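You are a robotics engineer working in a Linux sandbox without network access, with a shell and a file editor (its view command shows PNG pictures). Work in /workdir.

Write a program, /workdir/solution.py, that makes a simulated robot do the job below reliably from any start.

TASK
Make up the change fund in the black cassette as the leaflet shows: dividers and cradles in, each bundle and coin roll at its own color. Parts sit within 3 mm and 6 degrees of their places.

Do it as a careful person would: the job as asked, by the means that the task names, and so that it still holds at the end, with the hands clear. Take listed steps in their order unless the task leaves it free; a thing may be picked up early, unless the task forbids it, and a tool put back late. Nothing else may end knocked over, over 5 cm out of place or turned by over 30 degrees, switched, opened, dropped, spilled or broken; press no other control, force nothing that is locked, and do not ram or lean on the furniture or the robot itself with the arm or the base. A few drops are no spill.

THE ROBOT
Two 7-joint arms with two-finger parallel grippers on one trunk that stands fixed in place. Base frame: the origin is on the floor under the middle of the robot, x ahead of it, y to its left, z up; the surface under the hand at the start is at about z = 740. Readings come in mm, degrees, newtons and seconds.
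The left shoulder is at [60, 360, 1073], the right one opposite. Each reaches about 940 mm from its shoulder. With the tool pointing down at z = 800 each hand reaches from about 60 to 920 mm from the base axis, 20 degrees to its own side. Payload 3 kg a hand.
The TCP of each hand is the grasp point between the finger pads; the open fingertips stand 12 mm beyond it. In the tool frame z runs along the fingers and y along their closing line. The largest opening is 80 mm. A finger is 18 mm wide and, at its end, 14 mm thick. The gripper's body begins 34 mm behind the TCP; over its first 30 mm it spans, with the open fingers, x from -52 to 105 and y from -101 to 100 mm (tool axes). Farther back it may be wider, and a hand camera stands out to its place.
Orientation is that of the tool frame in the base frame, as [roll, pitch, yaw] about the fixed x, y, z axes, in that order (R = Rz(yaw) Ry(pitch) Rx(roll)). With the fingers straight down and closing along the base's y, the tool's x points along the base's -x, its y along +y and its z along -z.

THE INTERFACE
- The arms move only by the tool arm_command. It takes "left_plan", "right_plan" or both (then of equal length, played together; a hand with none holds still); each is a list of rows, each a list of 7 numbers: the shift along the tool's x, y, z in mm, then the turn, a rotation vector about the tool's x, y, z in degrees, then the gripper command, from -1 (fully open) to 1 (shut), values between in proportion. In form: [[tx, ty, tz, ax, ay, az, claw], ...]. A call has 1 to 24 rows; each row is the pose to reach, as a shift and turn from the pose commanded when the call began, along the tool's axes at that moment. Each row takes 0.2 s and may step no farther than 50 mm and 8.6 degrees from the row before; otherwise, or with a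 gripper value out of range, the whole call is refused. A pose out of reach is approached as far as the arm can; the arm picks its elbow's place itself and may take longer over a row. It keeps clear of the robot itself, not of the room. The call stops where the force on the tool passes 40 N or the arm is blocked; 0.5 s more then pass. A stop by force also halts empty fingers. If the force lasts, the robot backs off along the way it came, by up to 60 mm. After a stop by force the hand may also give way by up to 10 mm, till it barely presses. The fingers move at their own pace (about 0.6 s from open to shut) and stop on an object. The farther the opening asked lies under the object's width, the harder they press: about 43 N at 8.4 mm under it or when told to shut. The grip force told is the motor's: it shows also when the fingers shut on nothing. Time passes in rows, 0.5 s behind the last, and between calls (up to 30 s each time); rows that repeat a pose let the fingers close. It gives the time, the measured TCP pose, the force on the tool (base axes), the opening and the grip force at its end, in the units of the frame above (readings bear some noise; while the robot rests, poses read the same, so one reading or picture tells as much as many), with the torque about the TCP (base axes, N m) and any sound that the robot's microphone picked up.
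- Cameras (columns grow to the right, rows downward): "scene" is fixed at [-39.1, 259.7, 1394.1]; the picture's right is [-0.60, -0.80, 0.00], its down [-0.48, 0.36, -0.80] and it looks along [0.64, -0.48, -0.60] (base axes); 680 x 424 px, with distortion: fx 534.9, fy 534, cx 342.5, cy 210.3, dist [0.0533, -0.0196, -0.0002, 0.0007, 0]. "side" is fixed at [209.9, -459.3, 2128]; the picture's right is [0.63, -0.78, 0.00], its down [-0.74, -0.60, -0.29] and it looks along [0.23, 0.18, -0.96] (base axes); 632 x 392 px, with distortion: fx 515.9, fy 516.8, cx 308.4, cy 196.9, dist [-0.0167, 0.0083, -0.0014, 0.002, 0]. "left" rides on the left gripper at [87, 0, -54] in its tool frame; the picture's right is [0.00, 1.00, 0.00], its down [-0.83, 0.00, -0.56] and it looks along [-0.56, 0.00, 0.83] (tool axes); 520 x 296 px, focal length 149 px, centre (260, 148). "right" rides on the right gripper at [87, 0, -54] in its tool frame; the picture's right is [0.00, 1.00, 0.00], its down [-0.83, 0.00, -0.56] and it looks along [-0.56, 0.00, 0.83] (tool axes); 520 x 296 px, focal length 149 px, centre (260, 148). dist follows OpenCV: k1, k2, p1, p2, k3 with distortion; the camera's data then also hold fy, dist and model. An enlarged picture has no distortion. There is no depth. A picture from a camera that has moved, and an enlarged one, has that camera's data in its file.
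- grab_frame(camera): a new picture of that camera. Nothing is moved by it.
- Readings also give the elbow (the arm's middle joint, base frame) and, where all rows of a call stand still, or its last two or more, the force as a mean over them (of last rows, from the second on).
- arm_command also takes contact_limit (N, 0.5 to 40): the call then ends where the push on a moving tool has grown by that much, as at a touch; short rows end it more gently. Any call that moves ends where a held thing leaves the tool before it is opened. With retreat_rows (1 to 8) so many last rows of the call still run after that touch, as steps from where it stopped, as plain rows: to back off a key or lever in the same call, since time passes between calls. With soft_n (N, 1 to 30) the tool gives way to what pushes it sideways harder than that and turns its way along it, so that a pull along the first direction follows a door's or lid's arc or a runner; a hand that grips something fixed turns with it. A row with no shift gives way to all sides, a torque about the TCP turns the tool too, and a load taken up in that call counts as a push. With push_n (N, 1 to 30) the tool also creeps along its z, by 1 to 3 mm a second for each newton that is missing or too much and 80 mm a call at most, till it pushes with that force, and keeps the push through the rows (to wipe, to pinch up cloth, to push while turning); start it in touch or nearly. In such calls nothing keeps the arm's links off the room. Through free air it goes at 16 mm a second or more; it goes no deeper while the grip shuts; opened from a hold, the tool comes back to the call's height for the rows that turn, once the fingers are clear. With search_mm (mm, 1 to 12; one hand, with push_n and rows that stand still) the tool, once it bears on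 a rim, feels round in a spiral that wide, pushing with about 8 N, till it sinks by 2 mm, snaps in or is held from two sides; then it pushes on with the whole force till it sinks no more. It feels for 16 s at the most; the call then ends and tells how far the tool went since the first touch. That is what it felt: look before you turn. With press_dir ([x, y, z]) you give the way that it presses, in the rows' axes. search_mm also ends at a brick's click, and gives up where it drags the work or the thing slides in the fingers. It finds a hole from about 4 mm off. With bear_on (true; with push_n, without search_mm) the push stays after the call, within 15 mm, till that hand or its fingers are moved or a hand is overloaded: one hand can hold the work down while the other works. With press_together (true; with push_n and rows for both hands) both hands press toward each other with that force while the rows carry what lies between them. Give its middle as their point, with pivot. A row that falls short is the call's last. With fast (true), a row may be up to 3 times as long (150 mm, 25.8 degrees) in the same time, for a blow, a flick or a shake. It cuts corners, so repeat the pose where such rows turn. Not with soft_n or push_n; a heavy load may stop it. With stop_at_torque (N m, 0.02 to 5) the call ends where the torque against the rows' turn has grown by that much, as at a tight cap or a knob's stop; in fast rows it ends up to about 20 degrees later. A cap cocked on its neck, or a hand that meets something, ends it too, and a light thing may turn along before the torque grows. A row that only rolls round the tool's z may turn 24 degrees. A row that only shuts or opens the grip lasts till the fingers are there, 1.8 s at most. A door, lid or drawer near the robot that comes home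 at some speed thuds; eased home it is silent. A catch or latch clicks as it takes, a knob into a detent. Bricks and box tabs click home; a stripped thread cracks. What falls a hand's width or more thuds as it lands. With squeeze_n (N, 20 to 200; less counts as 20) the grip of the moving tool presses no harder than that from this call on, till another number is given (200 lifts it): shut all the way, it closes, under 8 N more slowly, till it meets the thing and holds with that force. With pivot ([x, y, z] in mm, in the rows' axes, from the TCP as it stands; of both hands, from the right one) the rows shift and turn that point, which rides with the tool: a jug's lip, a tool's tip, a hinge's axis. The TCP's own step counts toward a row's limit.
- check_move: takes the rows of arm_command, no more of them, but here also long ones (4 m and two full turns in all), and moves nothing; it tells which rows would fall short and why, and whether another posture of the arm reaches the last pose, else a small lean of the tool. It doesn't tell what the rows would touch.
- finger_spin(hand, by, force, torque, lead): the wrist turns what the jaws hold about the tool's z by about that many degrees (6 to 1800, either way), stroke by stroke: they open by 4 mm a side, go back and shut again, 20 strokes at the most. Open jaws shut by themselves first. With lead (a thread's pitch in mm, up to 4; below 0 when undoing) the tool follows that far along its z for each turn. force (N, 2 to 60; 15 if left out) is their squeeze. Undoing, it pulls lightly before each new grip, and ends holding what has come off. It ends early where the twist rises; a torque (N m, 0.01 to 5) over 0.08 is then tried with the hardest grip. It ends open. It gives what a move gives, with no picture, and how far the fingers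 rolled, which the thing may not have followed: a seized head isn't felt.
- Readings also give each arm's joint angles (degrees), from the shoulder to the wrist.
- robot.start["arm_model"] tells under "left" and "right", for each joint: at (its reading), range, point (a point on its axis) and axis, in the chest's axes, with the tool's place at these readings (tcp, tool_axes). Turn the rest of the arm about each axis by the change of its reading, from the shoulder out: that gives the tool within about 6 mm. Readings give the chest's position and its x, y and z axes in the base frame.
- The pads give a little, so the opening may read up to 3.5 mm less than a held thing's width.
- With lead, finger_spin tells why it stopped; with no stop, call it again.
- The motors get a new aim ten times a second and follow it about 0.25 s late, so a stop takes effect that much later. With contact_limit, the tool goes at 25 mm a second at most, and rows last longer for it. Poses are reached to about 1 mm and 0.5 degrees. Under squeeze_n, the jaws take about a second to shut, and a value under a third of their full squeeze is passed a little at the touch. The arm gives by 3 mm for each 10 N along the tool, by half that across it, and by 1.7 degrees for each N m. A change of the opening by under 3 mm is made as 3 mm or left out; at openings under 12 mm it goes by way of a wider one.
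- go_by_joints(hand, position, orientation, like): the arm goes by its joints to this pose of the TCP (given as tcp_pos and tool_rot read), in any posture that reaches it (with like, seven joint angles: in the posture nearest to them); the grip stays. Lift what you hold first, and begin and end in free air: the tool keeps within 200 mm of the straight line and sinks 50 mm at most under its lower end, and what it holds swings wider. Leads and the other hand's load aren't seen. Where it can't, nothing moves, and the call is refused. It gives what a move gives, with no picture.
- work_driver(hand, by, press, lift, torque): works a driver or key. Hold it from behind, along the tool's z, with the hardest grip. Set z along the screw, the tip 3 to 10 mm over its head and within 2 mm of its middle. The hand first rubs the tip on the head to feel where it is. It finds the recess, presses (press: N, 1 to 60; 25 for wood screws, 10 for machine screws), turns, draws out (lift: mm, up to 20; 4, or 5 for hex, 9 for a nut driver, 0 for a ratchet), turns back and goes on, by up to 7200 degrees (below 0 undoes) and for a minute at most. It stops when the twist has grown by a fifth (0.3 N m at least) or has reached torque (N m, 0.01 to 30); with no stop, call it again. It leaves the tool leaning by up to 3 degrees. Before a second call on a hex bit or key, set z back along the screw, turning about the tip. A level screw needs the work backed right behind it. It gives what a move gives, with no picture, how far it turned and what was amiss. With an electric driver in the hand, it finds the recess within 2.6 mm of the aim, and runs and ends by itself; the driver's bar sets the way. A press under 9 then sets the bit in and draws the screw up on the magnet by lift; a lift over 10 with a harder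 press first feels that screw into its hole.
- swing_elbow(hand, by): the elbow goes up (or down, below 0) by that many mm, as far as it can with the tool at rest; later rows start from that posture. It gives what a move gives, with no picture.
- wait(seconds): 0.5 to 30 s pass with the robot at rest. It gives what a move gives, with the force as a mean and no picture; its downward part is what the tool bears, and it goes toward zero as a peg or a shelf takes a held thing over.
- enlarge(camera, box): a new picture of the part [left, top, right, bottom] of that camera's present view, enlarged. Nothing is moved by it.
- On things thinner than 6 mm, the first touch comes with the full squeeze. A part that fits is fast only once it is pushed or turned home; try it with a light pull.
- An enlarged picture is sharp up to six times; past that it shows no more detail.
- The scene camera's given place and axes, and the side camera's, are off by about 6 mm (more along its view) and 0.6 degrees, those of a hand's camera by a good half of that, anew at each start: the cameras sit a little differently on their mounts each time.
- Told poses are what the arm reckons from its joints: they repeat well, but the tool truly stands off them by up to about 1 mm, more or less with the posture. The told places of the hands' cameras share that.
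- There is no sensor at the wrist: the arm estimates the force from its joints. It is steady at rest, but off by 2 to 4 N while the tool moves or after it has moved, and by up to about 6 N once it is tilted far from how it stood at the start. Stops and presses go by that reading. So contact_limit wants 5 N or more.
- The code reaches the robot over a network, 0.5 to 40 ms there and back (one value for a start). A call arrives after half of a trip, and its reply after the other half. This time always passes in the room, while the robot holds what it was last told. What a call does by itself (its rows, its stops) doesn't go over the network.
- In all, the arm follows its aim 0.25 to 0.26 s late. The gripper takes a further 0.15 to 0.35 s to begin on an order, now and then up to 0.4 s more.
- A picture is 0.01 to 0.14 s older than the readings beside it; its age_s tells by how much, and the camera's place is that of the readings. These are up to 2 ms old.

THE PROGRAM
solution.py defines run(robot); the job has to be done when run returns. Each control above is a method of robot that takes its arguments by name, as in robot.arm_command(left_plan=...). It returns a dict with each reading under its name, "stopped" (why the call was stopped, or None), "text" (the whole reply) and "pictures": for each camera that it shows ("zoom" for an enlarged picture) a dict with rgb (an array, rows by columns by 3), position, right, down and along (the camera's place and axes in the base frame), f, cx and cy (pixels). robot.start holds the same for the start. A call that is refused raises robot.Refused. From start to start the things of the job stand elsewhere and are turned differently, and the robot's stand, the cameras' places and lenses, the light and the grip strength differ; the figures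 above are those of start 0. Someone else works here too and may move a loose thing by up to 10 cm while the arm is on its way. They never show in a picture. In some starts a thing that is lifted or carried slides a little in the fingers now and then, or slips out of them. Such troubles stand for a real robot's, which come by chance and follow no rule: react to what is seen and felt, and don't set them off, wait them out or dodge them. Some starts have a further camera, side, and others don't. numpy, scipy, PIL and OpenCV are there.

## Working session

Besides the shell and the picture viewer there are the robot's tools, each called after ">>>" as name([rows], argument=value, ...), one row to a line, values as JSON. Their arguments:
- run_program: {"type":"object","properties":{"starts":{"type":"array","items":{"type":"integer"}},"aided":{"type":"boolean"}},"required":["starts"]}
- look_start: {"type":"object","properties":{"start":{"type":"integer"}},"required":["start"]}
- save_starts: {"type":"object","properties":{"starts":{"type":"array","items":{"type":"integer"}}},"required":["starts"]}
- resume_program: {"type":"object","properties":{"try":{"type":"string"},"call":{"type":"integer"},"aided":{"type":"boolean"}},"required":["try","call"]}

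Start 0 reads:
t: 0.0
left_tcp_pos: [625.2, 44.0, 1060.1]
left_tool_rot: [180.0, 0.0, -179.9]
left_wrist_force: [0.0, 0.0, 0.0]
left_wrist_torque: [0.0, 0.0, 0.0]
left_opening: 80.0
left_gripper_force: 0.1
left_joint angles: [25.9, 17.9, 3.8, 96.2, -1.3, 66.0, 30.1]
left_elbow: [214.8, 278.9, 1348.0]
right_tcp_pos: [483.5, -423.0, 986.7]
right_tool_rot: [179.9, -0.1, 179.9]
right_wrist_force: [0.0, 0.0, 0.0]
right_wrist_torque: [0.0, 0.0, 0.0]
right_opening: 80.0
right_gripper_force: 0.0
right_joint angles: [-9.2, -13.6, 0.7, 147.3, 0.3, 46.4, -8.6]
right_elbow: [66.0, -360.0, 1399.9]
chest position: [-0.0, 0.0, 1073.0]
chest axes: [[1.0, 0.0004, 0.0], [-0.0004, 1.0, 0.0], [0.0, 0.0, 1.0]]
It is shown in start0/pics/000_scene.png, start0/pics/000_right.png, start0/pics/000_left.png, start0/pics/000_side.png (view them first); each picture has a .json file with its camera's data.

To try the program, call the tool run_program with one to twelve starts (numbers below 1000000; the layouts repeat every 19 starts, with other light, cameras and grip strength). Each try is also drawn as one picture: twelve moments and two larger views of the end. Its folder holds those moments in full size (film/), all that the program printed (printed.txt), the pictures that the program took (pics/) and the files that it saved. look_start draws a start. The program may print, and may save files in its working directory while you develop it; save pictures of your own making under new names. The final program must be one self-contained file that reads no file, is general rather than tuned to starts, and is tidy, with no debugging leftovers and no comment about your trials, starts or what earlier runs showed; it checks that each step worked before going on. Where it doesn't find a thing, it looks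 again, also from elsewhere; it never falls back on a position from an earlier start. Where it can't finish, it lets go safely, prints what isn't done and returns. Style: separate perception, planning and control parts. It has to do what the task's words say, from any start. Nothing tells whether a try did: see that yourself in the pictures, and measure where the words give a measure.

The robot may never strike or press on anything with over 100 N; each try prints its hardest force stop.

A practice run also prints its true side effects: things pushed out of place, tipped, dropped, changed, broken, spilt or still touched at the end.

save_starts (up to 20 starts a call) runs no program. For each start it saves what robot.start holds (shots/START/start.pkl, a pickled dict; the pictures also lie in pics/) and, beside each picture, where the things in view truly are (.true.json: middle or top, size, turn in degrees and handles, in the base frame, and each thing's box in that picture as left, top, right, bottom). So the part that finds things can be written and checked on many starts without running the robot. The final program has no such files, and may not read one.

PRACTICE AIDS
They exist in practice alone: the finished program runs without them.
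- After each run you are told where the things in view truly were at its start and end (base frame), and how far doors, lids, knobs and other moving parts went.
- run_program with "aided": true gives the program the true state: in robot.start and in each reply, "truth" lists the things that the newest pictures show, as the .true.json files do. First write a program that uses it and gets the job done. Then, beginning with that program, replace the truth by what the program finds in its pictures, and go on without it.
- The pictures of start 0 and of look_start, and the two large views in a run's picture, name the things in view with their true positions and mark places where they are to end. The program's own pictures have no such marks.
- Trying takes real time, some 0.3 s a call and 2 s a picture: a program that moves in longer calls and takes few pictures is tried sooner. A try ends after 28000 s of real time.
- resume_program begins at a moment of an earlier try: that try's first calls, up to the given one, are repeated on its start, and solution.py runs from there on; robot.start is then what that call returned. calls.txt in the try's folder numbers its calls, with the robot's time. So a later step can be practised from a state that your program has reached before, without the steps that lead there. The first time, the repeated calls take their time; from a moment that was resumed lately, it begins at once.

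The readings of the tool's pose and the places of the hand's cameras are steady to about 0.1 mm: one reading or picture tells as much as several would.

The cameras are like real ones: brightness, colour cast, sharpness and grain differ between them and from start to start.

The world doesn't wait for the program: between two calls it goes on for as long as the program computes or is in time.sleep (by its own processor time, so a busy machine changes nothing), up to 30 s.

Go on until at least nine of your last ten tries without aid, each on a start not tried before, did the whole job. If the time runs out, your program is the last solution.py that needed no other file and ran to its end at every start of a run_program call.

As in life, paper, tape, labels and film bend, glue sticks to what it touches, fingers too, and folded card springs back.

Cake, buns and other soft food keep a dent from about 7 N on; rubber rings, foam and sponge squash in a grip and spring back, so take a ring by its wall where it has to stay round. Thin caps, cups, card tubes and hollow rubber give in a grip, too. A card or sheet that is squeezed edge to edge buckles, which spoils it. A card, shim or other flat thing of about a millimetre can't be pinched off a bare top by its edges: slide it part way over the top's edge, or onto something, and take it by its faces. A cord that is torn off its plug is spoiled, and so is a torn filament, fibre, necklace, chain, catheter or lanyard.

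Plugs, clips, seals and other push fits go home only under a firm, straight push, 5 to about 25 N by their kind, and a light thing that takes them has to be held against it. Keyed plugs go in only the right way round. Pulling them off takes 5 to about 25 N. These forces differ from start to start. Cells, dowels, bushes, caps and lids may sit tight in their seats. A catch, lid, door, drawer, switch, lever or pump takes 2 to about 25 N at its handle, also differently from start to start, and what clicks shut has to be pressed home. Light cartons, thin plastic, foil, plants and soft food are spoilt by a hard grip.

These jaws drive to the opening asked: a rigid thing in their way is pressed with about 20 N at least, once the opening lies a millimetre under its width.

```bash
cd /workdir; ls -laR . | head -50; cat start0/pics/*.json; nproc; free -g; python3 -c "import cv2, scipy, numpy; print(cv2.__version__, scipy.__version__, numpy.__version__)"; python3 --version; pip list 2>/dev/null
```

```text
.:
total 16
drwxr-xr-x  4 agent agent 4096 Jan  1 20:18 .
drwxr-xr-x 22 root  root  4096 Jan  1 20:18 ..
drwxr-xr-x  2 agent agent 4096 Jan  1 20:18 pics
drwxr-xr-x  3 agent agent 4096 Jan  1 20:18 start0

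./pics:
total 8
drwxr-xr-x 2 agent agent 4096 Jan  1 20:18 .
drwxr-xr-x 4 agent agent 4096 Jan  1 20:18 ..

./start0:
total 12
drwxr-xr-x 3 agent agent 4096 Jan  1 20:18 .
drwxr-xr-x 4 agent agent 4096 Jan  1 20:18 ..
drwxr-xr-x 2 agent agent 4096 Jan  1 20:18 pics

./start0/pics:
total 1240
drwxr-xr-x 2 agent agent   4096 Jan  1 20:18 .
drwxr-xr-x 3 agent agent   4096 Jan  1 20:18 ..
-rw-r--r-- 1 agent agent    193 Jan  1  1970 000_left.json
-rw-r--r-- 1 agent agent 206629 Jan  1  1970 000_left.png
-rw-r--r-- 1 agent agent    193 Jan  1  1970 000_right.json
-rw-r--r-- 1 agent agent 223502 Jan  1  1970 000_right.png
-rw-r--r-- 1 agent agent    273 Jan  1  1970 000_scene.json
-rw-r--r-- 1 agent agent 404417 Jan  1  1970 000_scene.png
-rw-r--r-- 1 agent agent    275 Jan  1  1970 000_side.json
-rw-r--r-- 1 agent agent 402134 Jan  1  1970 000_side.png
{"position": [539.2, 44.1, 1113.1], "right": [0.0005, 1.0, 0.0003], "down": [0.8277, -0.0005, 0.5612], "along": [0.5612, -0.0001, -0.8277], "f": 149.0, "cx": 260.0, "cy": 148.0, "age_s": 0.121}{"position": [397.1, -422.8, 1040.2], "right": [0.0029, 1.0, 0.0015], "down": [0.829, -0.0032, 0.5592], "along": [0.5592, -0.0003, -0.829], "f": 149.0, "cx": 260.0, "cy": 148.0, "age_s": 0.137}{"position": [-39.1, 259.7, 1394.1], "right": [-0.5979, -0.8015, 0.0], "down": [-0.478, 0.3566, -0.8027], "along": [0.6434, -0.48, -0.5964], "f": 534.9, "cx": 342.5, "cy": 210.3, "fy": 534.0, "dist": [0.0533, -0.0196, -0.0002, 0.0007, 0], "model": "radial", "age_s": 0.129}{"position": [209.9, -459.3, 2128.0], "right": [0.6303, -0.7764, 0.0], "down": [-0.7423, -0.6027, -0.2928], "along": [0.2273, 0.1845, -0.9562], "f": 515.9, "cx": 308.4, "cy": 196.9, "fy": 516.8, "dist": [-0.0167, 0.0083, -0.0014, 0.002, 0], "model": "radial", "age_s": 0.112}2
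               total        used        free      shared  buff/cache   available
Mem:               3           0           3           0           0           3
Swap:              0           0           0
4.12.0 1.16.1 2.3.5
Python 3.13.15
```

View /workdir/start0/pics/000_scene.png

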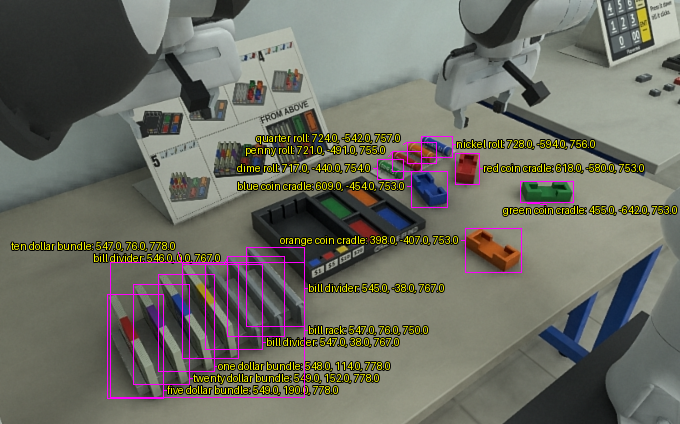

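View /workdir/start0/pics/000_right.png

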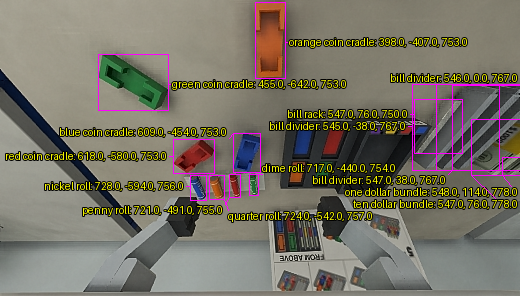

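View /workdir/start0/pics/000_left.png

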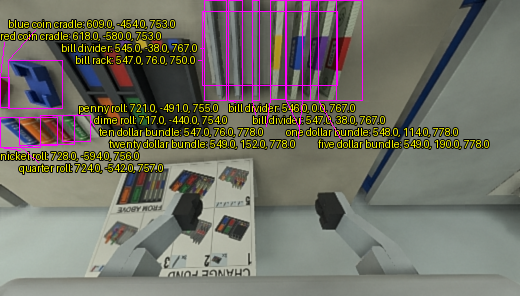

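View /workdir/start0/pics/000_side.png

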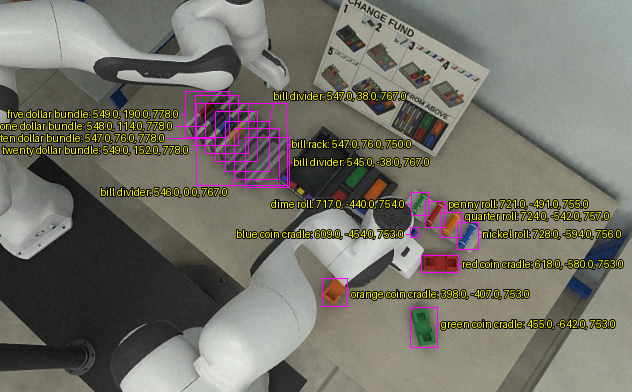

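>>> save_starts(starts=[0,1,2,3,4,5,6,7,8,9,10,11,12,13,14,15,16,17,18])

```text
shots/0: start.pkl, pics/000_scene.true.json, pics/000_right.true.json, pics/000_left.true.json, pics/000_side.true.json
shots/1: start.pkl, pics/000_scene.true.json, pics/000_right.true.json, pics/000_left.true.json, pics/000_side.true.json
shots/2: start.pkl, pics/000_scene.true.json, pics/000_right.true.json, pics/000_left.true.json, pics/000_side.true.json
shots/3: start.pkl, pics/000_scene.true.json, pics/000_right.true.json, pics/000_left.true.json, pics/000_side.true.json
shots/4: start.pkl, pics/000_scene.true.json, pics/000_right.true.json, pics/000_left.true.json, pics/000_side.true.json
shots/5: start.pkl, pics/000_scene.true.json, pics/000_right.true.json, pics/000_left.true.json, pics/000_side.true.json
shots/6: start.pkl, pics/000_scene.true.json, pics/000_right.true.json, pics/000_left.true.json, pics/000_side.true.json
shots/7: start.pkl, pics/000_scene.true.json, pics/000_right.true.json, pics/000_left.true.json, pics/000_side.true.json
shots/8: start.pkl, pics/000_scene.true.json, pics/000_right.true.json, pics/000_left.true.json, pics/000_side.true.json
shots/9: start.pkl, pics/000_scene.true.json, pics/000_right.true.json, pics/000_left.true.json, pics/000_side.true.json
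shots/10: start.pkl, pics/000_scene.true.json, pics/000_right.true.json, pics/000_left.true.json, pics/000_side.true.json
shots/11: start.pkl, pics/000_scene.true.json, pics/000_right.true.json, pics/000_left.true.json, pics/000_side.true.json
shots/12: start.pkl, pics/000_scene.true.json, pics/000_right.true.json, pics/000_left.true.json, pics/000_side.true.json
shots/13: start.pkl, pics/000_scene.true.json, pics/000_right.true.json, pics/000_left.true.json, pics/000_side.true.json
shots/14: start.pkl, pics/000_scene.true.json, pics/000_right.true.json, pics/000_left.true.json, pics/000_side.true.json
shots/15: start.pkl, pics/000_scene.true.json, pics/000_right.true.json, pics/000_left.true.json, pics/000_side.true.json
shots/16: start.pkl, pics/000_scene.true.json, pics/000_right.true.json, pics/000_left.true.json, pics/000_side.true.json
shots/17: start.pkl, pics/000_scene.true.json, pics/000_right.true.json, pics/000_left.true.json, pics/000_side.true.json
shots/18: start.pkl, pics/000_scene.true.json, pics/000_right.true.json, pics/000_left.true.json, pics/000_side.true.json
```

```bash
cd /workdir; ls -R shots | head -40; cat shots/0/pics/*scene.true.json
```

```text
shots:
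0
1
10
11
12
13
14
15
16
17
18
2
3
4
5
6
7
8
9

shots/0:
pics
start.pkl

shots/0/pics:
000_left.json
000_left.png
000_left.true.json
000_right.json
000_right.png
000_right.true.json
000_scene.json
000_scene.png
000_scene.true.json
000_side.json
000_side.png
000_side.true.json

shots/1:
{"time_s": 0.0, "things": [{"name": "bill divider", "centre": [545.0, -38.0, 767.0], "size": [176.0, 12.0, 44.0], "yaw": -1.0, "tilt": 0, "foot_top_z": [745.0, 789.0], "box": [246, 247, 304, 326]}, {"name": "bill divider", "centre": [546.0, 0.0, 767.0], "size": [176.0, 12.0, 44.0], "yaw": -1.0, "tilt": 0, "foot_top_z": [745.0, 789.0], "box": [227, 256, 284, 336]}, {"name": "bill divider", "centre": [547.0, 38.0, 767.0], "size": [176.0, 12.0, 44.0], "yaw": -1.0, "tilt": 0, "foot_top_z": [745.0, 789.0], "box": [205, 264, 262, 349]}, {"name": "one dollar bundle", "centre": [548.0, 114.0, 778.0], "size": [156.0, 11.0, 66.0], "yaw": -1.0, "tilt": 0, "foot_top_z": [745.0, 811.0], "box": [158, 274, 214, 371]}, {"name": "five dollar bundle", "centre": [549.0, 190.0, 778.0], "size": [156.0, 11.0, 66.0], "yaw": -1.0, "tilt": 0, "foot_top_z": [745.0, 811.0], "box": [107, 294, 163, 398]}, {"name": "ten dollar bundle", "centre": [547.0, 76.0, 778.0], "size": [156.0, 11.0, 66.0], "yaw": -1.0, "tilt": 0, "foot_top_z": [745.0, 811.0], "box": [182, 264, 238, 358]}, {"name": "twenty dollar bundle", "centre": [549.0, 152.0, 778.0], "size": [156.0, 11.0, 66.0], "yaw": -1.0, "tilt": 0, "foot_top_z": [745.0, 811.0], "box": [133, 284, 189, 384]}, {"name": "red coin cradle", "centre": [618.0, -580.0, 753.0], "size": [40.0, 90.0, 26.0], "yaw": -143.0, "tilt": 0, "foot_top_z": [740.0, 766.0], "box": [455, 153, 479, 184]}, {"name": "penny roll", "centre": [721.0, -491.0, 755.0], "size": [20.0, 20.0, 77.0], "yaw": -86.0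, "tilt": 90, "foot_top_z": [744.0, 766.0], "box": [392, 151, 421, 171]}, {"name": "blue coin cradle", "centre": [609.0, -454.0, 753.0], "size": [40.0, 90.0, 26.0], "yaw": -108.0, "tilt": 0, "foot_top_z": [740.0, 766.0], "box": [411, 171, 447, 207]}, {"name": "nickel roll", "centre": [728.0, -594.0, 756.0], "size": [22.0, 22.0, 79.0], "yaw": -86.0, "tilt": 90, "foot_top_z": [743.0, 768.0], "box": [421, 136, 452, 157]}, {"name": "green coin cradle", "centre": [455.0, -642.0, 753.0], "size": [40.0, 90.0, 26.0], "yaw": 141.0, "tilt": 0, "foot_top_z": [740.0, 766.0], "box": [520, 181, 573, 202]}, {"name": "dime roll", "centre": [717.0, -440.0, 754.0], "size": [18.0, 18.0, 69.0], "yaw": -86.0, "tilt": 90, "foot_top_z": [744.0, 764.0], "box": [377, 159, 403, 179]}, {"name": "orange coin cradle", "centre": [398.0, -407.0, 753.0], "size": [40.0, 90.0, 26.0], "yaw": -88.0, "tilt": 0, "foot_top_z": [740.0, 766.0], "box": [465, 228, 521, 272]}, {"name": "quarter roll", "centre": [724.0, -542.0, 757.0], "size": [25.0, 25.0, 71.0], "yaw": -86.0, "tilt": 90, "foot_top_z": [743.0, 772.0], "box": [407, 142, 436, 163]}, {"name": "bill rack", "centre": [547.0, 76.0, 750.0], "size": [120.0, 268.0, 20.0], "yaw": -1.0, "tilt": 0, "foot_top_z": [740.0, 760.0], "box": [110, 262, 304, 397]}]}
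```

```bash
cd /workdir; cat > show.py <<'E'
import json,sys,glob,pickle
for s in range(19):
    th={}
    for f in sorted(glob.glob(f'shots/{s}/pics/*.true.json')):
        d=json.load(open(f))
        for t in d['things']:
            th[(t['name'],tuple(t['centre']))]=t
    st=pickle.load(open(f'shots/{s}/start.pkl','rb'))
    print('---',s,list(st['pictures']),st['left_tcp_pos'],st['right_tcp_pos'],st['chest position'] if 'chest position' in st else '', st['pictures']['scene']['position'])
    for k in sorted(th):
        t=th[k]; print('   ',t['name'],t['centre'],t['size'],t['yaw'],t['tilt'],t['foot_top_z'], {k:v for k,v in t.items() if k not in('name','centre','size','yaw','tilt','foot_top_z','box')})
E
python3 show.py | head -150; python3 -c "
import pickle
st=pickle.load(open('shots/0/start.pkl','rb'))
for k,v in st.items():
    if k!='pictures': print(k,repr(v))
print({k:{a:(b if a!='rgb' else b.shape) for a,b in v.items()} for k,v in st['pictures'].items()})
"
```

```text
--- 0 ['scene', 'right', 'left', 'side'] [625.2, 44.0, 1060.1] [483.5, -423.0, 986.7] [-0.0, 0.0, 1073.0] [ -39.1  259.7 1394.1]
    bill divider [545.0, -38.0, 767.0] [176.0, 12.0, 44.0] -1.0 0 [745.0, 789.0] {}
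    bill divider [546.0, 0.0, 767.0] [176.0, 12.0, 44.0] -1.0 0 [745.0, 789.0] {}
    bill divider [547.0, 38.0, 767.0] [176.0, 12.0, 44.0] -1.0 0 [745.0, 789.0] {}
    bill rack [547.0, 76.0, 750.0] [120.0, 268.0, 20.0] -1.0 0 [740.0, 760.0] {}
    blue coin cradle [609.0, -454.0, 753.0] [40.0, 90.0, 26.0] -108.0 0 [740.0, 766.0] {}
    dime roll [717.0, -440.0, 754.0] [18.0, 18.0, 69.0] -86.0 90 [744.0, 764.0] {}
    five dollar bundle [549.0, 190.0, 778.0] [156.0, 11.0, 66.0] -1.0 0 [745.0, 811.0] {}
    green coin cradle [455.0, -642.0, 753.0] [40.0, 90.0, 26.0] 141.0 0 [740.0, 766.0] {}
    nickel roll [728.0, -594.0, 756.0] [22.0, 22.0, 79.0] -86.0 90 [743.0, 768.0] {}
    one dollar bundle [548.0, 114.0, 778.0] [156.0, 11.0, 66.0] -1.0 0 [745.0, 811.0] {}
    orange coin cradle [398.0, -407.0, 753.0] [40.0, 90.0, 26.0] -88.0 0 [740.0, 766.0] {}
    penny roll [721.0, -491.0, 755.0] [20.0, 20.0, 77.0] -86.0 90 [744.0, 766.0] {}
    quarter roll [724.0, -542.0, 757.0] [25.0, 25.0, 71.0] -86.0 90 [743.0, 772.0] {}
    red coin cradle [618.0, -580.0, 753.0] [40.0, 90.0, 26.0] -143.0 0 [740.0, 766.0] {}
    ten dollar bundle [547.0, 76.0, 778.0] [156.0, 11.0, 66.0] -1.0 0 [745.0, 811.0] {}
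    twenty dollar bundle [549.0, 152.0, 778.0] [156.0, 11.0, 66.0] -1.0 0 [745.0, 811.0] {}
--- 1 ['scene', 'right', 'left', 'side'] [547.5, 236.0, 1071.3] [596.3, -202.4, 1017.0] [-0.0, -0.1, 1073.1] [ 955.4  757.6 1837. ]
    bill divider [526.0, 157.0, 767.0] [176.0, 12.0, 44.0] -7.0 0 [745.0, 789.0] {}
    bill divider [530.0, 194.0, 767.0] [176.0, 12.0, 44.0] -7.0 0 [745.0, 789.0] {}
    bill divider [535.0, 232.0, 767.0] [176.0, 12.0, 44.0] -7.0 0 [745.0, 789.0] {}
    blue coin cradle [626.0, -225.0, 753.0] [40.0, 90.0, 26.0] -76.0 0 [740.0, 766.0] {}
    change fund cassette [625.0, -30.0, 761.0] [270.0, 200.0, 42.0] -90.0 0 [740.0, 782.0] {}
    dime roll [766.0, -261.0, 754.0] [18.0, 18.0, 69.0] -97.0 90 [744.0, 764.0] {}
    five dollar bundle [554.0, 383.0, 778.0] [156.0, 11.0, 66.0] -7.0 0 [745.0, 811.0] {}
    green coin cradle [544.0, -439.0, 753.0] [40.0, 90.0, 26.0] -49.0 0 [740.0, 766.0] {}
    nickel roll [746.0, -415.0, 756.0] [22.0, 22.0, 79.0] -97.0 90 [743.0, 768.0] {}
    one dollar bundle [545.0, 308.0, 778.0] [156.0, 11.0, 66.0] -7.0 0 [745.0, 811.0] {}
    orange coin cradle [464.0, -231.0, 753.0] [40.0, 90.0, 26.0] 129.0 0 [740.0, 766.0] {}
    penny roll [760.0, -312.0, 755.0] [20.0, 20.0, 77.0] -97.0 90 [744.0, 766.0] {}
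    quarter roll [753.0, -363.0, 757.0] [25.0, 25.0, 71.0] -97.0 90 [743.0, 772.0] {}
    red coin cradle [628.0, -309.0, 753.0] [40.0, 90.0, 26.0] -77.0 0 [740.0, 766.0] {}
    ten dollar bundle [540.0, 270.0, 778.0] [156.0, 11.0, 66.0] -7.0 0 [745.0, 811.0] {}
    twenty dollar bundle [549.0, 345.0, 778.0] [156.0, 11.0, 66.0] -7.0 0 [745.0, 811.0] {}
--- 2 ['scene', 'right', 'left', 'side'] [537.4, 226.7, 1038.1] [512.1, -159.9, 992.4] [0.1, 0.1, 1073.1] [ 864.5  550.8 1576.4]
    bill divider [561.0, 120.0, 767.0] [176.0, 12.0, 44.0] -10.0 0 [745.0, 789.0] {}
    bill divider [568.0, 158.0, 767.0] [176.0, 12.0, 44.0] -10.0 0 [745.0, 789.0] {}
    bill divider [574.0, 195.0, 767.0] [176.0, 12.0, 44.0] -10.0 0 [745.0, 789.0] {}
    bill rack [581.0, 233.0, 750.0] [120.0, 268.0, 20.0] -10.0 0 [740.0, 760.0] {}
    blue coin cradle [574.0, -268.0, 753.0] [40.0, 90.0, 26.0] -97.0 0 [740.0, 766.0] {}
    dime roll [747.0, -308.0, 754.0] [18.0, 18.0, 69.0] -96.0 90 [744.0, 764.0] {}
    five dollar bundle [600.0, 345.0, 778.0] [156.0, 11.0, 66.0] -10.0 0 [745.0, 811.0] {}
    green coin cradle [473.0, -580.0, 753.0] [40.0, 90.0, 26.0] -126.0 0 [740.0, 766.0] {}
    nickel roll [731.0, -462.0, 756.0] [22.0, 22.0, 79.0] -96.0 90 [743.0, 768.0] {}
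    one dollar bundle [587.0, 270.0, 778.0] [156.0, 11.0, 66.0] -10.0 0 [745.0, 811.0] {}
    orange coin cradle [615.0, -336.0, 753.0] [40.0, 90.0, 26.0] -80.0 0 [740.0, 766.0] {}
    penny roll [742.0, -359.0, 755.0] [20.0, 20.0, 77.0] -96.0 90 [744.0, 766.0] {}
    quarter roll [736.0, -410.0, 757.0] [25.0, 25.0, 71.0] -96.0 90 [743.0, 772.0] {}
    red coin cradle [587.0, -437.0, 753.0] [40.0, 90.0, 26.0] -69.0 0 [740.0, 766.0] {}
    ten dollar bundle [581.0, 233.0, 778.0] [156.0, 11.0, 66.0] -10.0 0 [745.0, 811.0] {}
    twenty dollar bundle [594.0, 308.0, 778.0] [156.0, 11.0, 66.0] -10.0 0 [745.0, 811.0] {}
--- 3 ['scene', 'right', 'left', 'side'] [575.6, 179.2, 1084.4] [572.8, -294.0, 1043.3] [-0.1, 0.1, 1072.9] [  -21.1 -1137.   1583. ]
    bill divider [649.0, 175.0, 767.0] [176.0, 12.0, 44.0] 26.0 0 [745.0, 789.0] {}
    bill divider [666.0, 141.0, 767.0] [176.0, 12.0, 44.0] 26.0 0 [745.0, 789.0] {}
    bill divider [683.0, 107.0, 767.0] [176.0, 12.0, 44.0] 26.0 0 [745.0, 789.0] {}
    blue coin cradle [427.0, -190.0, 753.0] [40.0, 90.0, 26.0] 91.0 0 [740.0, 766.0] {}
    change fund cassette [625.0, -130.0, 761.0] [270.0, 200.0, 42.0] -90.0 0 [740.0, 782.0] {}
    dime roll [699.0, -323.0, 754.0] [18.0, 18.0, 69.0] -83.0 90 [744.0, 764.0] {}
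    five dollar bundle [582.0, 311.0, 778.0] [156.0, 11.0, 66.0] 26.0 0 [745.0, 811.0] {}
    green coin cradle [502.0, -567.0, 753.0] [40.0, 90.0, 26.0] -34.0 0 [740.0, 766.0] {}
    nickel roll [717.0, -477.0, 756.0] [22.0, 22.0, 79.0] -83.0 90 [743.0, 768.0] {}
    one dollar bundle [615.0, 243.0, 778.0] [156.0, 11.0, 66.0] 26.0 0 [745.0, 811.0] {}
    orange coin cradle [421.0, -423.0, 753.0] [40.0, 90.0, 26.0] 6.0 0 [740.0, 766.0] {}
    penny roll [705.0, -374.0, 755.0] [20.0, 20.0, 77.0] -83.0 90 [744.0, 766.0] {}
    quarter roll [711.0, -425.0, 757.0] [25.0, 25.0, 71.0] -83.0 90 [743.0, 772.0] {}
    red coin cradle [592.0, -392.0, 753.0] [40.0, 90.0, 26.0] -83.0 0 [740.0, 766.0] {}
    ten dollar bundle [632.0, 209.0, 778.0] [156.0, 11.0, 66.0] 26.0 0 [745.0, 811.0] {}
    twenty dollar bundle [599.0, 277.0, 778.0] [156.0, 11.0, 66.0] 26.0 0 [745.0, 811.0] {}
--- 4 ['scene', 'right', 'left', 'side'] [486.2, 253.4, 1025.7] [570.1, -173.6, 1077.1] [0.0, -0.0, 1073.1] [ 423.9  544.1 1661. ]
    bill divider [671.0, 152.0, 767.0] [176.0, 12.0, 44.0] -28.0 0 [745.0, 789.0] {}
    bill divider [688.0, 186.0, 767.0] [176.0, 12.0, 44.0] -28.0 0 [745.0, 789.0] {}
    bill divider [706.0, 219.0, 767.0] [176.0, 12.0, 44.0] -28.0 0 [745.0, 789.0] {}
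    blue coin cradle [441.0, -249.0, 753.0] [40.0, 90.0, 26.0] 141.0 0 [740.0, 766.0] {}
    change fund cassette [675.0, -80.0, 761.0] [270.0, 200.0, 42.0] -90.0 0 [740.0, 782.0] {}
    dime roll [782.0, -338.0, 754.0] [18.0, 18.0, 69.0] -103.0 90 [744.0, 764.0] {}
    five dollar bundle [777.0, 354.0, 778.0] [156.0, 11.0, 66.0] -28.0 0 [745.0, 811.0] {}
    green coin cradle [577.0, -573.0, 753.0] [40.0, 90.0, 26.0] -123.0 0 [740.0, 766.0] {}
    nickel roll [746.0, -489.0, 756.0] [22.0, 22.0, 79.0] -103.0 90 [743.0, 768.0] {}
    one dollar bundle [742.0, 286.0, 778.0] [156.0, 11.0, 66.0] -28.0 0 [745.0, 811.0] {}
    orange coin cradle [586.0, -318.0, 753.0] [40.0, 90.0, 26.0] -92.0 0 [740.0, 766.0] {}
    penny roll [770.0, -388.0, 755.0] [20.0, 20.0, 77.0] -103.0 90 [744.0, 766.0] {}
    quarter roll [758.0, -437.0, 757.0] [25.0, 25.0, 71.0] -103.0 90 [743.0, 772.0] {}
    red coin cradle [577.0, -455.0, 753.0] [40.0, 90.0, 26.0] -93.0 0 [740.0, 766.0] {}
    ten dollar bundle [724.0, 253.0, 778.0] [156.0, 11.0, 66.0] -28.0 0 [745.0, 811.0] {}
    twenty dollar bundle [760.0, 320.0, 778.0] [156.0, 11.0, 66.0] -28.0 0 [745.0, 811.0] {}
--- 5 ['scene', 'right', 'left', 'side'] [544.2, 156.3, 1072.0] [514.0, -328.8, 1085.0] [-0.0, -0.1, 1073.0] [  -2.6  193.3 1619.9]
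    bill divider [692.0, 70.0, 767.0] [176.0, 12.0, 44.0] 13.0 0 [745.0, 789.0] {}
    bill divider [700.0, 33.0, 767.0] [176.0, 12.0, 44.0] 13.0 0 [745.0, 789.0] {}
    bill divider [709.0, -4.0, 767.0] [176.0, 12.0, 44.0] 13.0 0 [745.0, 789.0] {}
    bill rack [683.0, 107.0, 750.0] [120.0, 268.0, 20.0] 13.0 0 [740.0, 760.0] {}
    blue coin cradle [432.0, -296.0, 753.0] [40.0, 90.0, 26.0] -106.0 0 [740.0, 766.0] {}
    dime roll [734.0, -474.0, 754.0] [18.0, 18.0, 69.0] -83.0 90 [744.0, 764.0] {}
    five dollar bundle [657.0, 218.0, 778.0] [156.0, 11.0, 66.0] 13.0 0 [745.0, 811.0] {}
    green coin cradle [548.0, -737.0, 753.0] [40.0, 90.0, 26.0] 113.0 0 [740.0, 766.0] {}
    nickel roll [753.0, -628.0, 756.0] [22.0, 22.0, 79.0] -83.0 90 [743.0, 768.0] {}
    one dollar bundle [674.0, 144.0, 778.0] [156.0, 11.0, 66.0] 13.0 0 [745.0, 811.0] {}
    orange coin cradle [589.0, -524.0, 753.0] [40.0, 90.0, 26.0] -92.0 0 [740.0, 766.0] {}
    penny roll [740.0, -525.0, 755.0] [20.0, 20.0, 77.0] -83.0 90 [744.0, 766.0] {}
    quarter roll [747.0, -576.0, 757.0] [25.0, 25.0, 71.0] -83.0 90 [743.0, 772.0] {}
    red coin cradle [520.0, -603.0, 753.0] [40.0, 90.0, 26.0] -98.0 0 [740.0, 766.0] {}
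    ten dollar bundle [683.0, 107.0, 778.0] [156.0, 11.0, 66.0] 13.0 0 [745.0, 811.0] {}
    twenty dollar bundle [665.0, 181.0, 778.0] [156.0, 11.0, 66.0] 13.0 0 [745.0, 811.0] {}
--- 6 ['scene', 'right', 'left', 'side'] [489.9, 266.4, 1044.2] [469.8, -248.1, 1074.7] [0.0, 0.0, 1073.2] [ 812.3  681.4 1423.1]
    bill divider [726.0, 194.0, 767.0] [176.0, 12.0, 44.0] 17.0 0 [745.0, 789.0] {}
    bill divider [737.0, 157.0, 767.0] [176.0, 12.0, 44.0] 17.0 0 [745.0, 789.0] {}
    bill divider [748.0, 121.0, 767.0] [176.0, 12.0, 44.0] 17.0 0 [745.0, 789.0] {}
    bill rack [714.0, 230.0, 750.0] [120.0, 268.0, 20.0] 17.0 0 [740.0, 760.0] {}
    blue coin cradle [677.0, -280.0, 753.0] [40.0, 90.0, 26.0] -92.0 0 [740.0, 766.0] {}
    dime roll [825.0, -288.0, 754.0] [18.0, 18.0, 69.0] -90.0 90 [744.0, 764.0] {}
    five dollar bundle [680.0, 339.0, 778.0] [156.0, 11.0, 66.0] 17.0 0 [745.0, 811.0] {}
    green coin cradle [627.0, -486.0, 753.0] [40.0, 90.0, 26.0] -150.0 0 [740.0, 766.0] {}
    nickel roll [825.0, -444.0, 756.0] [22.0, 22.0, 79.0] -90.0 90 [743.0, 768.0] {}
    one dollar bundle [703.0, 266.0, 778.0] [156.0, 11.0, 66.0] 17.0 0 [745.0, 811.0] {}
    orange coin cradle [689.0, -353.0, 753.0] [40.0, 90.0, 26.0] -84.0 0 [740.0, 766.0] {}
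    penny roll [825.0, -340.0, 755.0] [20.0, 20.0, 77.0] -90.0 90 [744.0, 766.0] {}
    quarter roll [825.0, -391.0, 757.0] [25.0, 25.0, 71.0] -90.0 90 [743.0, 772.0] {}
    red coin cradle [567.0, -354.0, 753.0] [40.0, 90.0, 26.0] -79.0 0 [740.0, 766.0] {}
    ten dollar bundle [714.0, 230.0, 778.0] [156.0, 11.0, 66.0] 17.0 0 [745.0, 811.0] {}
    twenty dollar bundle [692.0, 303.0, 778.0] [156.0, 11.0, 66.0] 17.0 0 [745.0, 811.0] {}
--- 7 ['scene', 'right', 'left', 'side'] [505.3, 226.6, 1035.0] [556.5, -300.8, 1058.9] [0.0, -0.0, 1073.0] [ 270.4  611.1 1911. ]
    bill divider [664.0, 62.0, 767.0] [176.0, 12.0, 44.0] -3.0 0 [745.0, 789.0] {}
    bill divider [666.0, 100.0, 767.0] [176.0, 12.0, 44.0] -3.0 0 [745.0, 789.0] {}
    bill divider [668.0, 138.0, 767.0] [176.0, 12.0, 44.0] -3.0 0 [745.0, 789.0] {}
    bill rack [670.0, 175.0, 750.0] [120.0, 268.0, 20.0] -3.0 0 [740.0, 760.0] {}
    blue coin cradle [561.0, -335.0, 753.0] [40.0, 90.0, 26.0] -98.0 0 [740.0, 766.0] {}
    dime roll [735.0, -369.0, 754.0] [18.0, 18.0, 69.0] -82.0 90 [744.0, 764.0] {}
    five dollar bundle [676.0, 289.0, 778.0] [156.0, 11.0, 66.0] -3.0 0 [745.0, 811.0] {}
    green coin cradle [590.0, -582.0, 753.0] [40.0, 90.0, 26.0] -61.0 0 [740.0, 766.0] {}
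    nickel roll [757.0, -522.0, 756.0] [22.0, 22.0, 79.0] -82.0 90 [743.0, 768.0] {}
    one dollar bundle [672.0, 213.0, 778.0] [156.0, 11.0, 66.0] -3.0 0 [745.0, 811.0] {}
    orange coin cradle [620.0, -398.0, 753.0] [40.0, 90.0, 26.0] -91.0 0 [740.0, 766.0] {}
    penny roll [743.0, -420.0, 755.0] [20.0, 20.0, 77.0] -82.0 90 [744.0, 766.0] {}
    quarter roll [750.0, -470.0, 757.0] [25.0, 25.0, 71.0] -82.0 90 [743.0, 772.0] {}
    red coin cradle [548.0, -463.0, 753.0] [40.0, 90.0, 26.0] -99.0 0 [740.0, 766.0] {}
    ten dollar bundle [670.0, 175.0, 778.0] [156.0, 11.0, 66.0] -3.0 0 [745.0, 811.0] {}
    twenty dollar bundle [674.0, 251.0, 778.0] [156.0, 11.0, 66.0] -3.0 0 [745.0, 811.0] {}
--- 8 ['scene', 'right', 'left', 'side'] [548.5, 178.4, 1000.9] [475.8, -309.9, 1071.8] [-0.1, 0.1, 1073.0] [1017.1  671.6 1759.8]
    bill divider [606.0, 73.0, 767.0] [176.0, 12.0, 44.0] 4.0 0 [745.0, 789.0] {}
    bill divider [609.0, 35.0, 767.0] [176.0, 12.0, 44.0] 4.0 0 [745.0, 789.0] {}
    bill divider [611.0, -3.0, 767.0] [176.0, 12.0, 44.0] 4.0 0 [745.0, 789.0] {}
    bill rack [604.0, 111.0, 750.0] [120.0, 268.0, 20.0] 4.0 0 [740.0, 760.0] {}
    blue coin cradle [535.0, -294.0, 753.0] [40.0, 90.0, 26.0] -62.0 0 [740.0, 766.0] {}
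    dime roll [813.0, -420.0, 754.0] [18.0, 18.0, 69.0] -84.0 90 [744.0, 764.0] {}
    five dollar bundle [596.0, 225.0, 778.0] [156.0, 11.0, 66.0] 4.0 0 [745.0, 811.0] {}
    green coin cradle [625.0, -683.0, 753.0] [40.0, 90.0, 26.0] -148.0 0 [740.0, 766.0] {}
    nickel roll [829.0, -574.0, 756.0] [22.0, 22.0, 79.0] -84.0 90 [743.0, 768.0] {}
    one dollar bundle [601.0, 149.0, 778.0] [156.0, 11.0, 66.0] 4.0 0 [745.0, 811.0] {}
    orange coin cradle [668.0, -411.0, 753.0] [40.0, 90.0, 26.0] -163.0 0 [740.0, 766.0] {}
    penny roll [818.0, -471.0, 755.0] [20.0, 20.0, 77.0] -84.0 90 [744.0, 766.0] {}
    quarter roll [824.0, -522.0, 757.0] [25.0, 25.0, 71.0] -84.0 90 [743.0, 772.0] {}
stopped None
text 't: 0.0\nleft_tcp_pos: [625.2, 44.0, 1060.1]\nleft_tool_rot: [180.0, 0.0, -179.9]\nleft_wrist_force: [0.0, 0.0, 0.0]\nleft_wrist_torque: [0.0, 0.0, 0.0]\nleft_opening: 80.0\nleft_gripper_force: 0.1\nleft_joint angles: [25.9, 17.9, 3.8, 96.2, -1.3, 66.0, 30.1]\nleft_elbow: [214.8, 278.9, 1348.0]\nright_tcp_pos: [483.5, -423.0, 986.7]\nright_tool_rot: [179.9, -0.1, 179.9]\nright_wrist_force: [0.0, 0.0, 0.0]\nright_wrist_torque: [0.0, 0.0, 0.0]\nright_opening: 80.0\nright_gripper_force: 0.0\nright_joint angles: [-9.2, -13.6, 0.7, 147.3, 0.3, 46.4, -8.6]\nright_elbow: [66.0, -360.0, 1399.9]\nchest position: [-0.0, 0.0, 1073.0]\nchest axes: [[1.0, 0.0004, 0.0], [-0.0004, 1.0, 0.0], [0.0, 0.0, 1.0]]'
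t 0.0
left_tcp_pos [625.2, 44.0, 1060.1]
left_tool_rot [180.0, 0.0, -179.9]
left_wrist_force [0.0, 0.0, 0.0]
left_wrist_torque [0.0, 0.0, 0.0]
left_opening 80.0
left_gripper_force 0.1
left_joint angles [25.9, 17.9, 3.8, 96.2, -1.3, 66.0, 30.1]
left_elbow [214.8, 278.9, 1348.0]
right_tcp_pos [483.5, -423.0, 986.7]
right_tool_rot [179.9, -0.1, 179.9]
right_wrist_force [0.0, 0.0, 0.0]
right_wrist_torque [0.0, 0.0, 0.0]
right_opening 80.0
right_gripper_force 0.0
right_joint angles [-9.2, -13.6, 0.7, 147.3, 0.3, 46.4, -8.6]
right_elbow [66.0, -360.0, 1399.9]
chest position [-0.0, 0.0, 1073.0]
chest axes [[1.0, 0.0004, 0.0], [-0.0004, 1.0, 0.0], [0.0, 0.0, 1.0]]
arm_model {'left': {'at': [25.87, 17.93, 3.83, 96.17, -1.3, 65.95, 30.08], 'range': [[-164.0, 164.0], [-99.0, 99.0], [-164.0, 164.0], [6.0, 174.0], [-164.0, 164.0], [-33.0, 179.0], [-209.0, 119.0]], 'point': [[60.0, 360.0, 0.0], [60.0, 360.0, 0.0], [147.5, 317.6, 300.7], [215.6, 278.4, 275.3], [549.2, 87.7, 194.1], [549.2, 87.7, 194.1], [625.3, 43.6, 87.1]], 'axis': [[0.0, 0.0, -1.0], [0.4363, 0.8998, 0.0], [-0.277, 0.1343, -0.9514], [0.4925, 0.8701, -0.0206], [-0.7905, 0.4571, 0.4077], [0.5006, 0.8657, 0.0001], [0.0001, -0.0002, 1.0]], 'slides': [False, False, False, False, False, False, False], 'tcp': [625.3, 43.7, -12.9], 'tool_axes': [[-1.0, -0.0006, 0.0001], [-0.0006, 1.0, 0.0002], [-0.0001, 0.0002, -1.0]]}, 'right': {'at': [-9.19, -13.59, 0.72, 147.31, 0.31, 46.42, -8.62], 'range': [[-164.0, 164.0], [-99.0, 99.0], [-164.0, 164.0], [6.0, 174.0], [-164.0, 164.0], [-33.0, 179.0], [-209.0, 119.0]], 'point': [[60.0, -360.0, 0.0], [60.0, -360.0, 0.0], [-13.3, -348.1, 307.2], [66.0, -359.9, 326.5], [396.8, -409.9, 120.8], [396.8, -409.9, 120.8], [483.6, -423.1, 13.6]], 'axis': [[0.0, 0.0, 1.0], [0.1597, 0.9872, 0.0], [-0.232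, 0.0375, 0.972], [0.1476, 0.989, -0.003], [0.7145, -0.1087, -0.6911], [0.1513, 0.9885, 0.0009], [-0.0022, 0.0013, -1.0]], 'slides': [False, False, False, False, False, False, False], 'tcp': [483.4, -423.0, -86.4], 'tool_axes': [[-1.0, 0.0014, 0.0022], [0.0014, 1.0, 0.0013], [-0.0022, 0.0013, -1.0]]}}
{'scene': {'position': array([ -39.1,  259.7, 1394.1]), 'right': array([-0.5979, -0.8015,  0.    ]), 'down': array([-0.478 ,  0.3566, -0.8027]), 'along': array([ 0.6434, -0.48  , -0.5964]), 'f': 534.9, 'cx': 342.5, 'cy': 210.3, 'fy': 534.0, 'dist': array([ 0.0533, -0.0196, -0.0002,  0.0007,  0.    ]), 'model': 'radial', 'age_s': 0.129, 'rgb': (424, 680, 3)}, 'right': {'position': array([ 397.1, -422.8, 1040.2]), 'right': array([0.0029, 1.    , 0.0015]), 'down': array([ 0.829 , -0.0032,  0.5592]), 'along': array([ 5.592e-01, -3.000e-04, -8.290e-01]), 'f': 149.0, 'cx': 260.0, 'cy': 148.0, 'age_s': 0.137, 'rgb': (296, 520, 3)}, 'left': {'position': array([ 539.2,   44.1, 1113.1]), 'right': array([5.e-04, 1.e+00, 3.e-04]), 'down': array([ 8.277e-01, -5.000e-04,  5.612e-01]), 'along': array([ 5.612e-01, -1.000e-04, -8.277e-01]), 'f': 149.0, 'cx': 260.0, 'cy': 148.0, 'age_s': 0.121, 'rgb': (296, 520, 3)}, 'side': {'position': array([ 209.9, -459.3, 2128. ]), 'right': array([ 0.6303, -0.7764,  0.    ]), 'down': array([-0.7423, -0.6027, -0.2928]), 'along': array([ 0.2273,  0.1845, -0.9562]), 'f': 515.9, 'cx': 308.4, 'cy': 196.9, 'fy': 516.8, 'dist': array([-0.0167,  0.0083, -0.0014,  0.002 ,  0.    ]), 'model': 'radial', 'age_s': 0.112, 'rgb': (392, 632, 3)}}Traceback (most recent call last):
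  File "/workdir/show.py", line 11, in <module>
    t=th[k]; print('   ',t['name'],t['centre'],t['size'],t['yaw'],t['tilt'],t['foot_top_z'], {k:v for k,v in t.items() if k not in('name','centre','size','yaw','tilt','foot_top_z','box')})
             ~~~~~^^^^^^^^^^^^^^^^^^^^^^^^^^^^^^^^^^^^^^^^^^^^^^^^^^^^^^^^^^^^^^^^^^^^^^^^^^^^^^^^^^^^^^^^^^^^^^^^^^^^^^^^^^^^^^^^^^^^^^^^^^^^^^^^^^^^^^^^^^^^^^^^^^^^^^^^^^^^^^^^^^^^^^^^^^
BrokenPipeError: [Errno 32] Broken pipe
```

```bash
cd /workdir; mkdir -p v; python3 -c "
import cv2,numpy as np
for j,rng in enumerate([range(0,6),range(6,12),range(12,18)]):
    ims=[cv2.resize(cv2.imread(f'shots/{s}/pics/000_scene.png'),(680,424)) for s in rng]
    cv2.imwrite(f'v/sc{j}.png',np.vstack([np.hstack(ims[i:i+2]) for i in (0,2,4)]))
"
```

```text
(no output)
```

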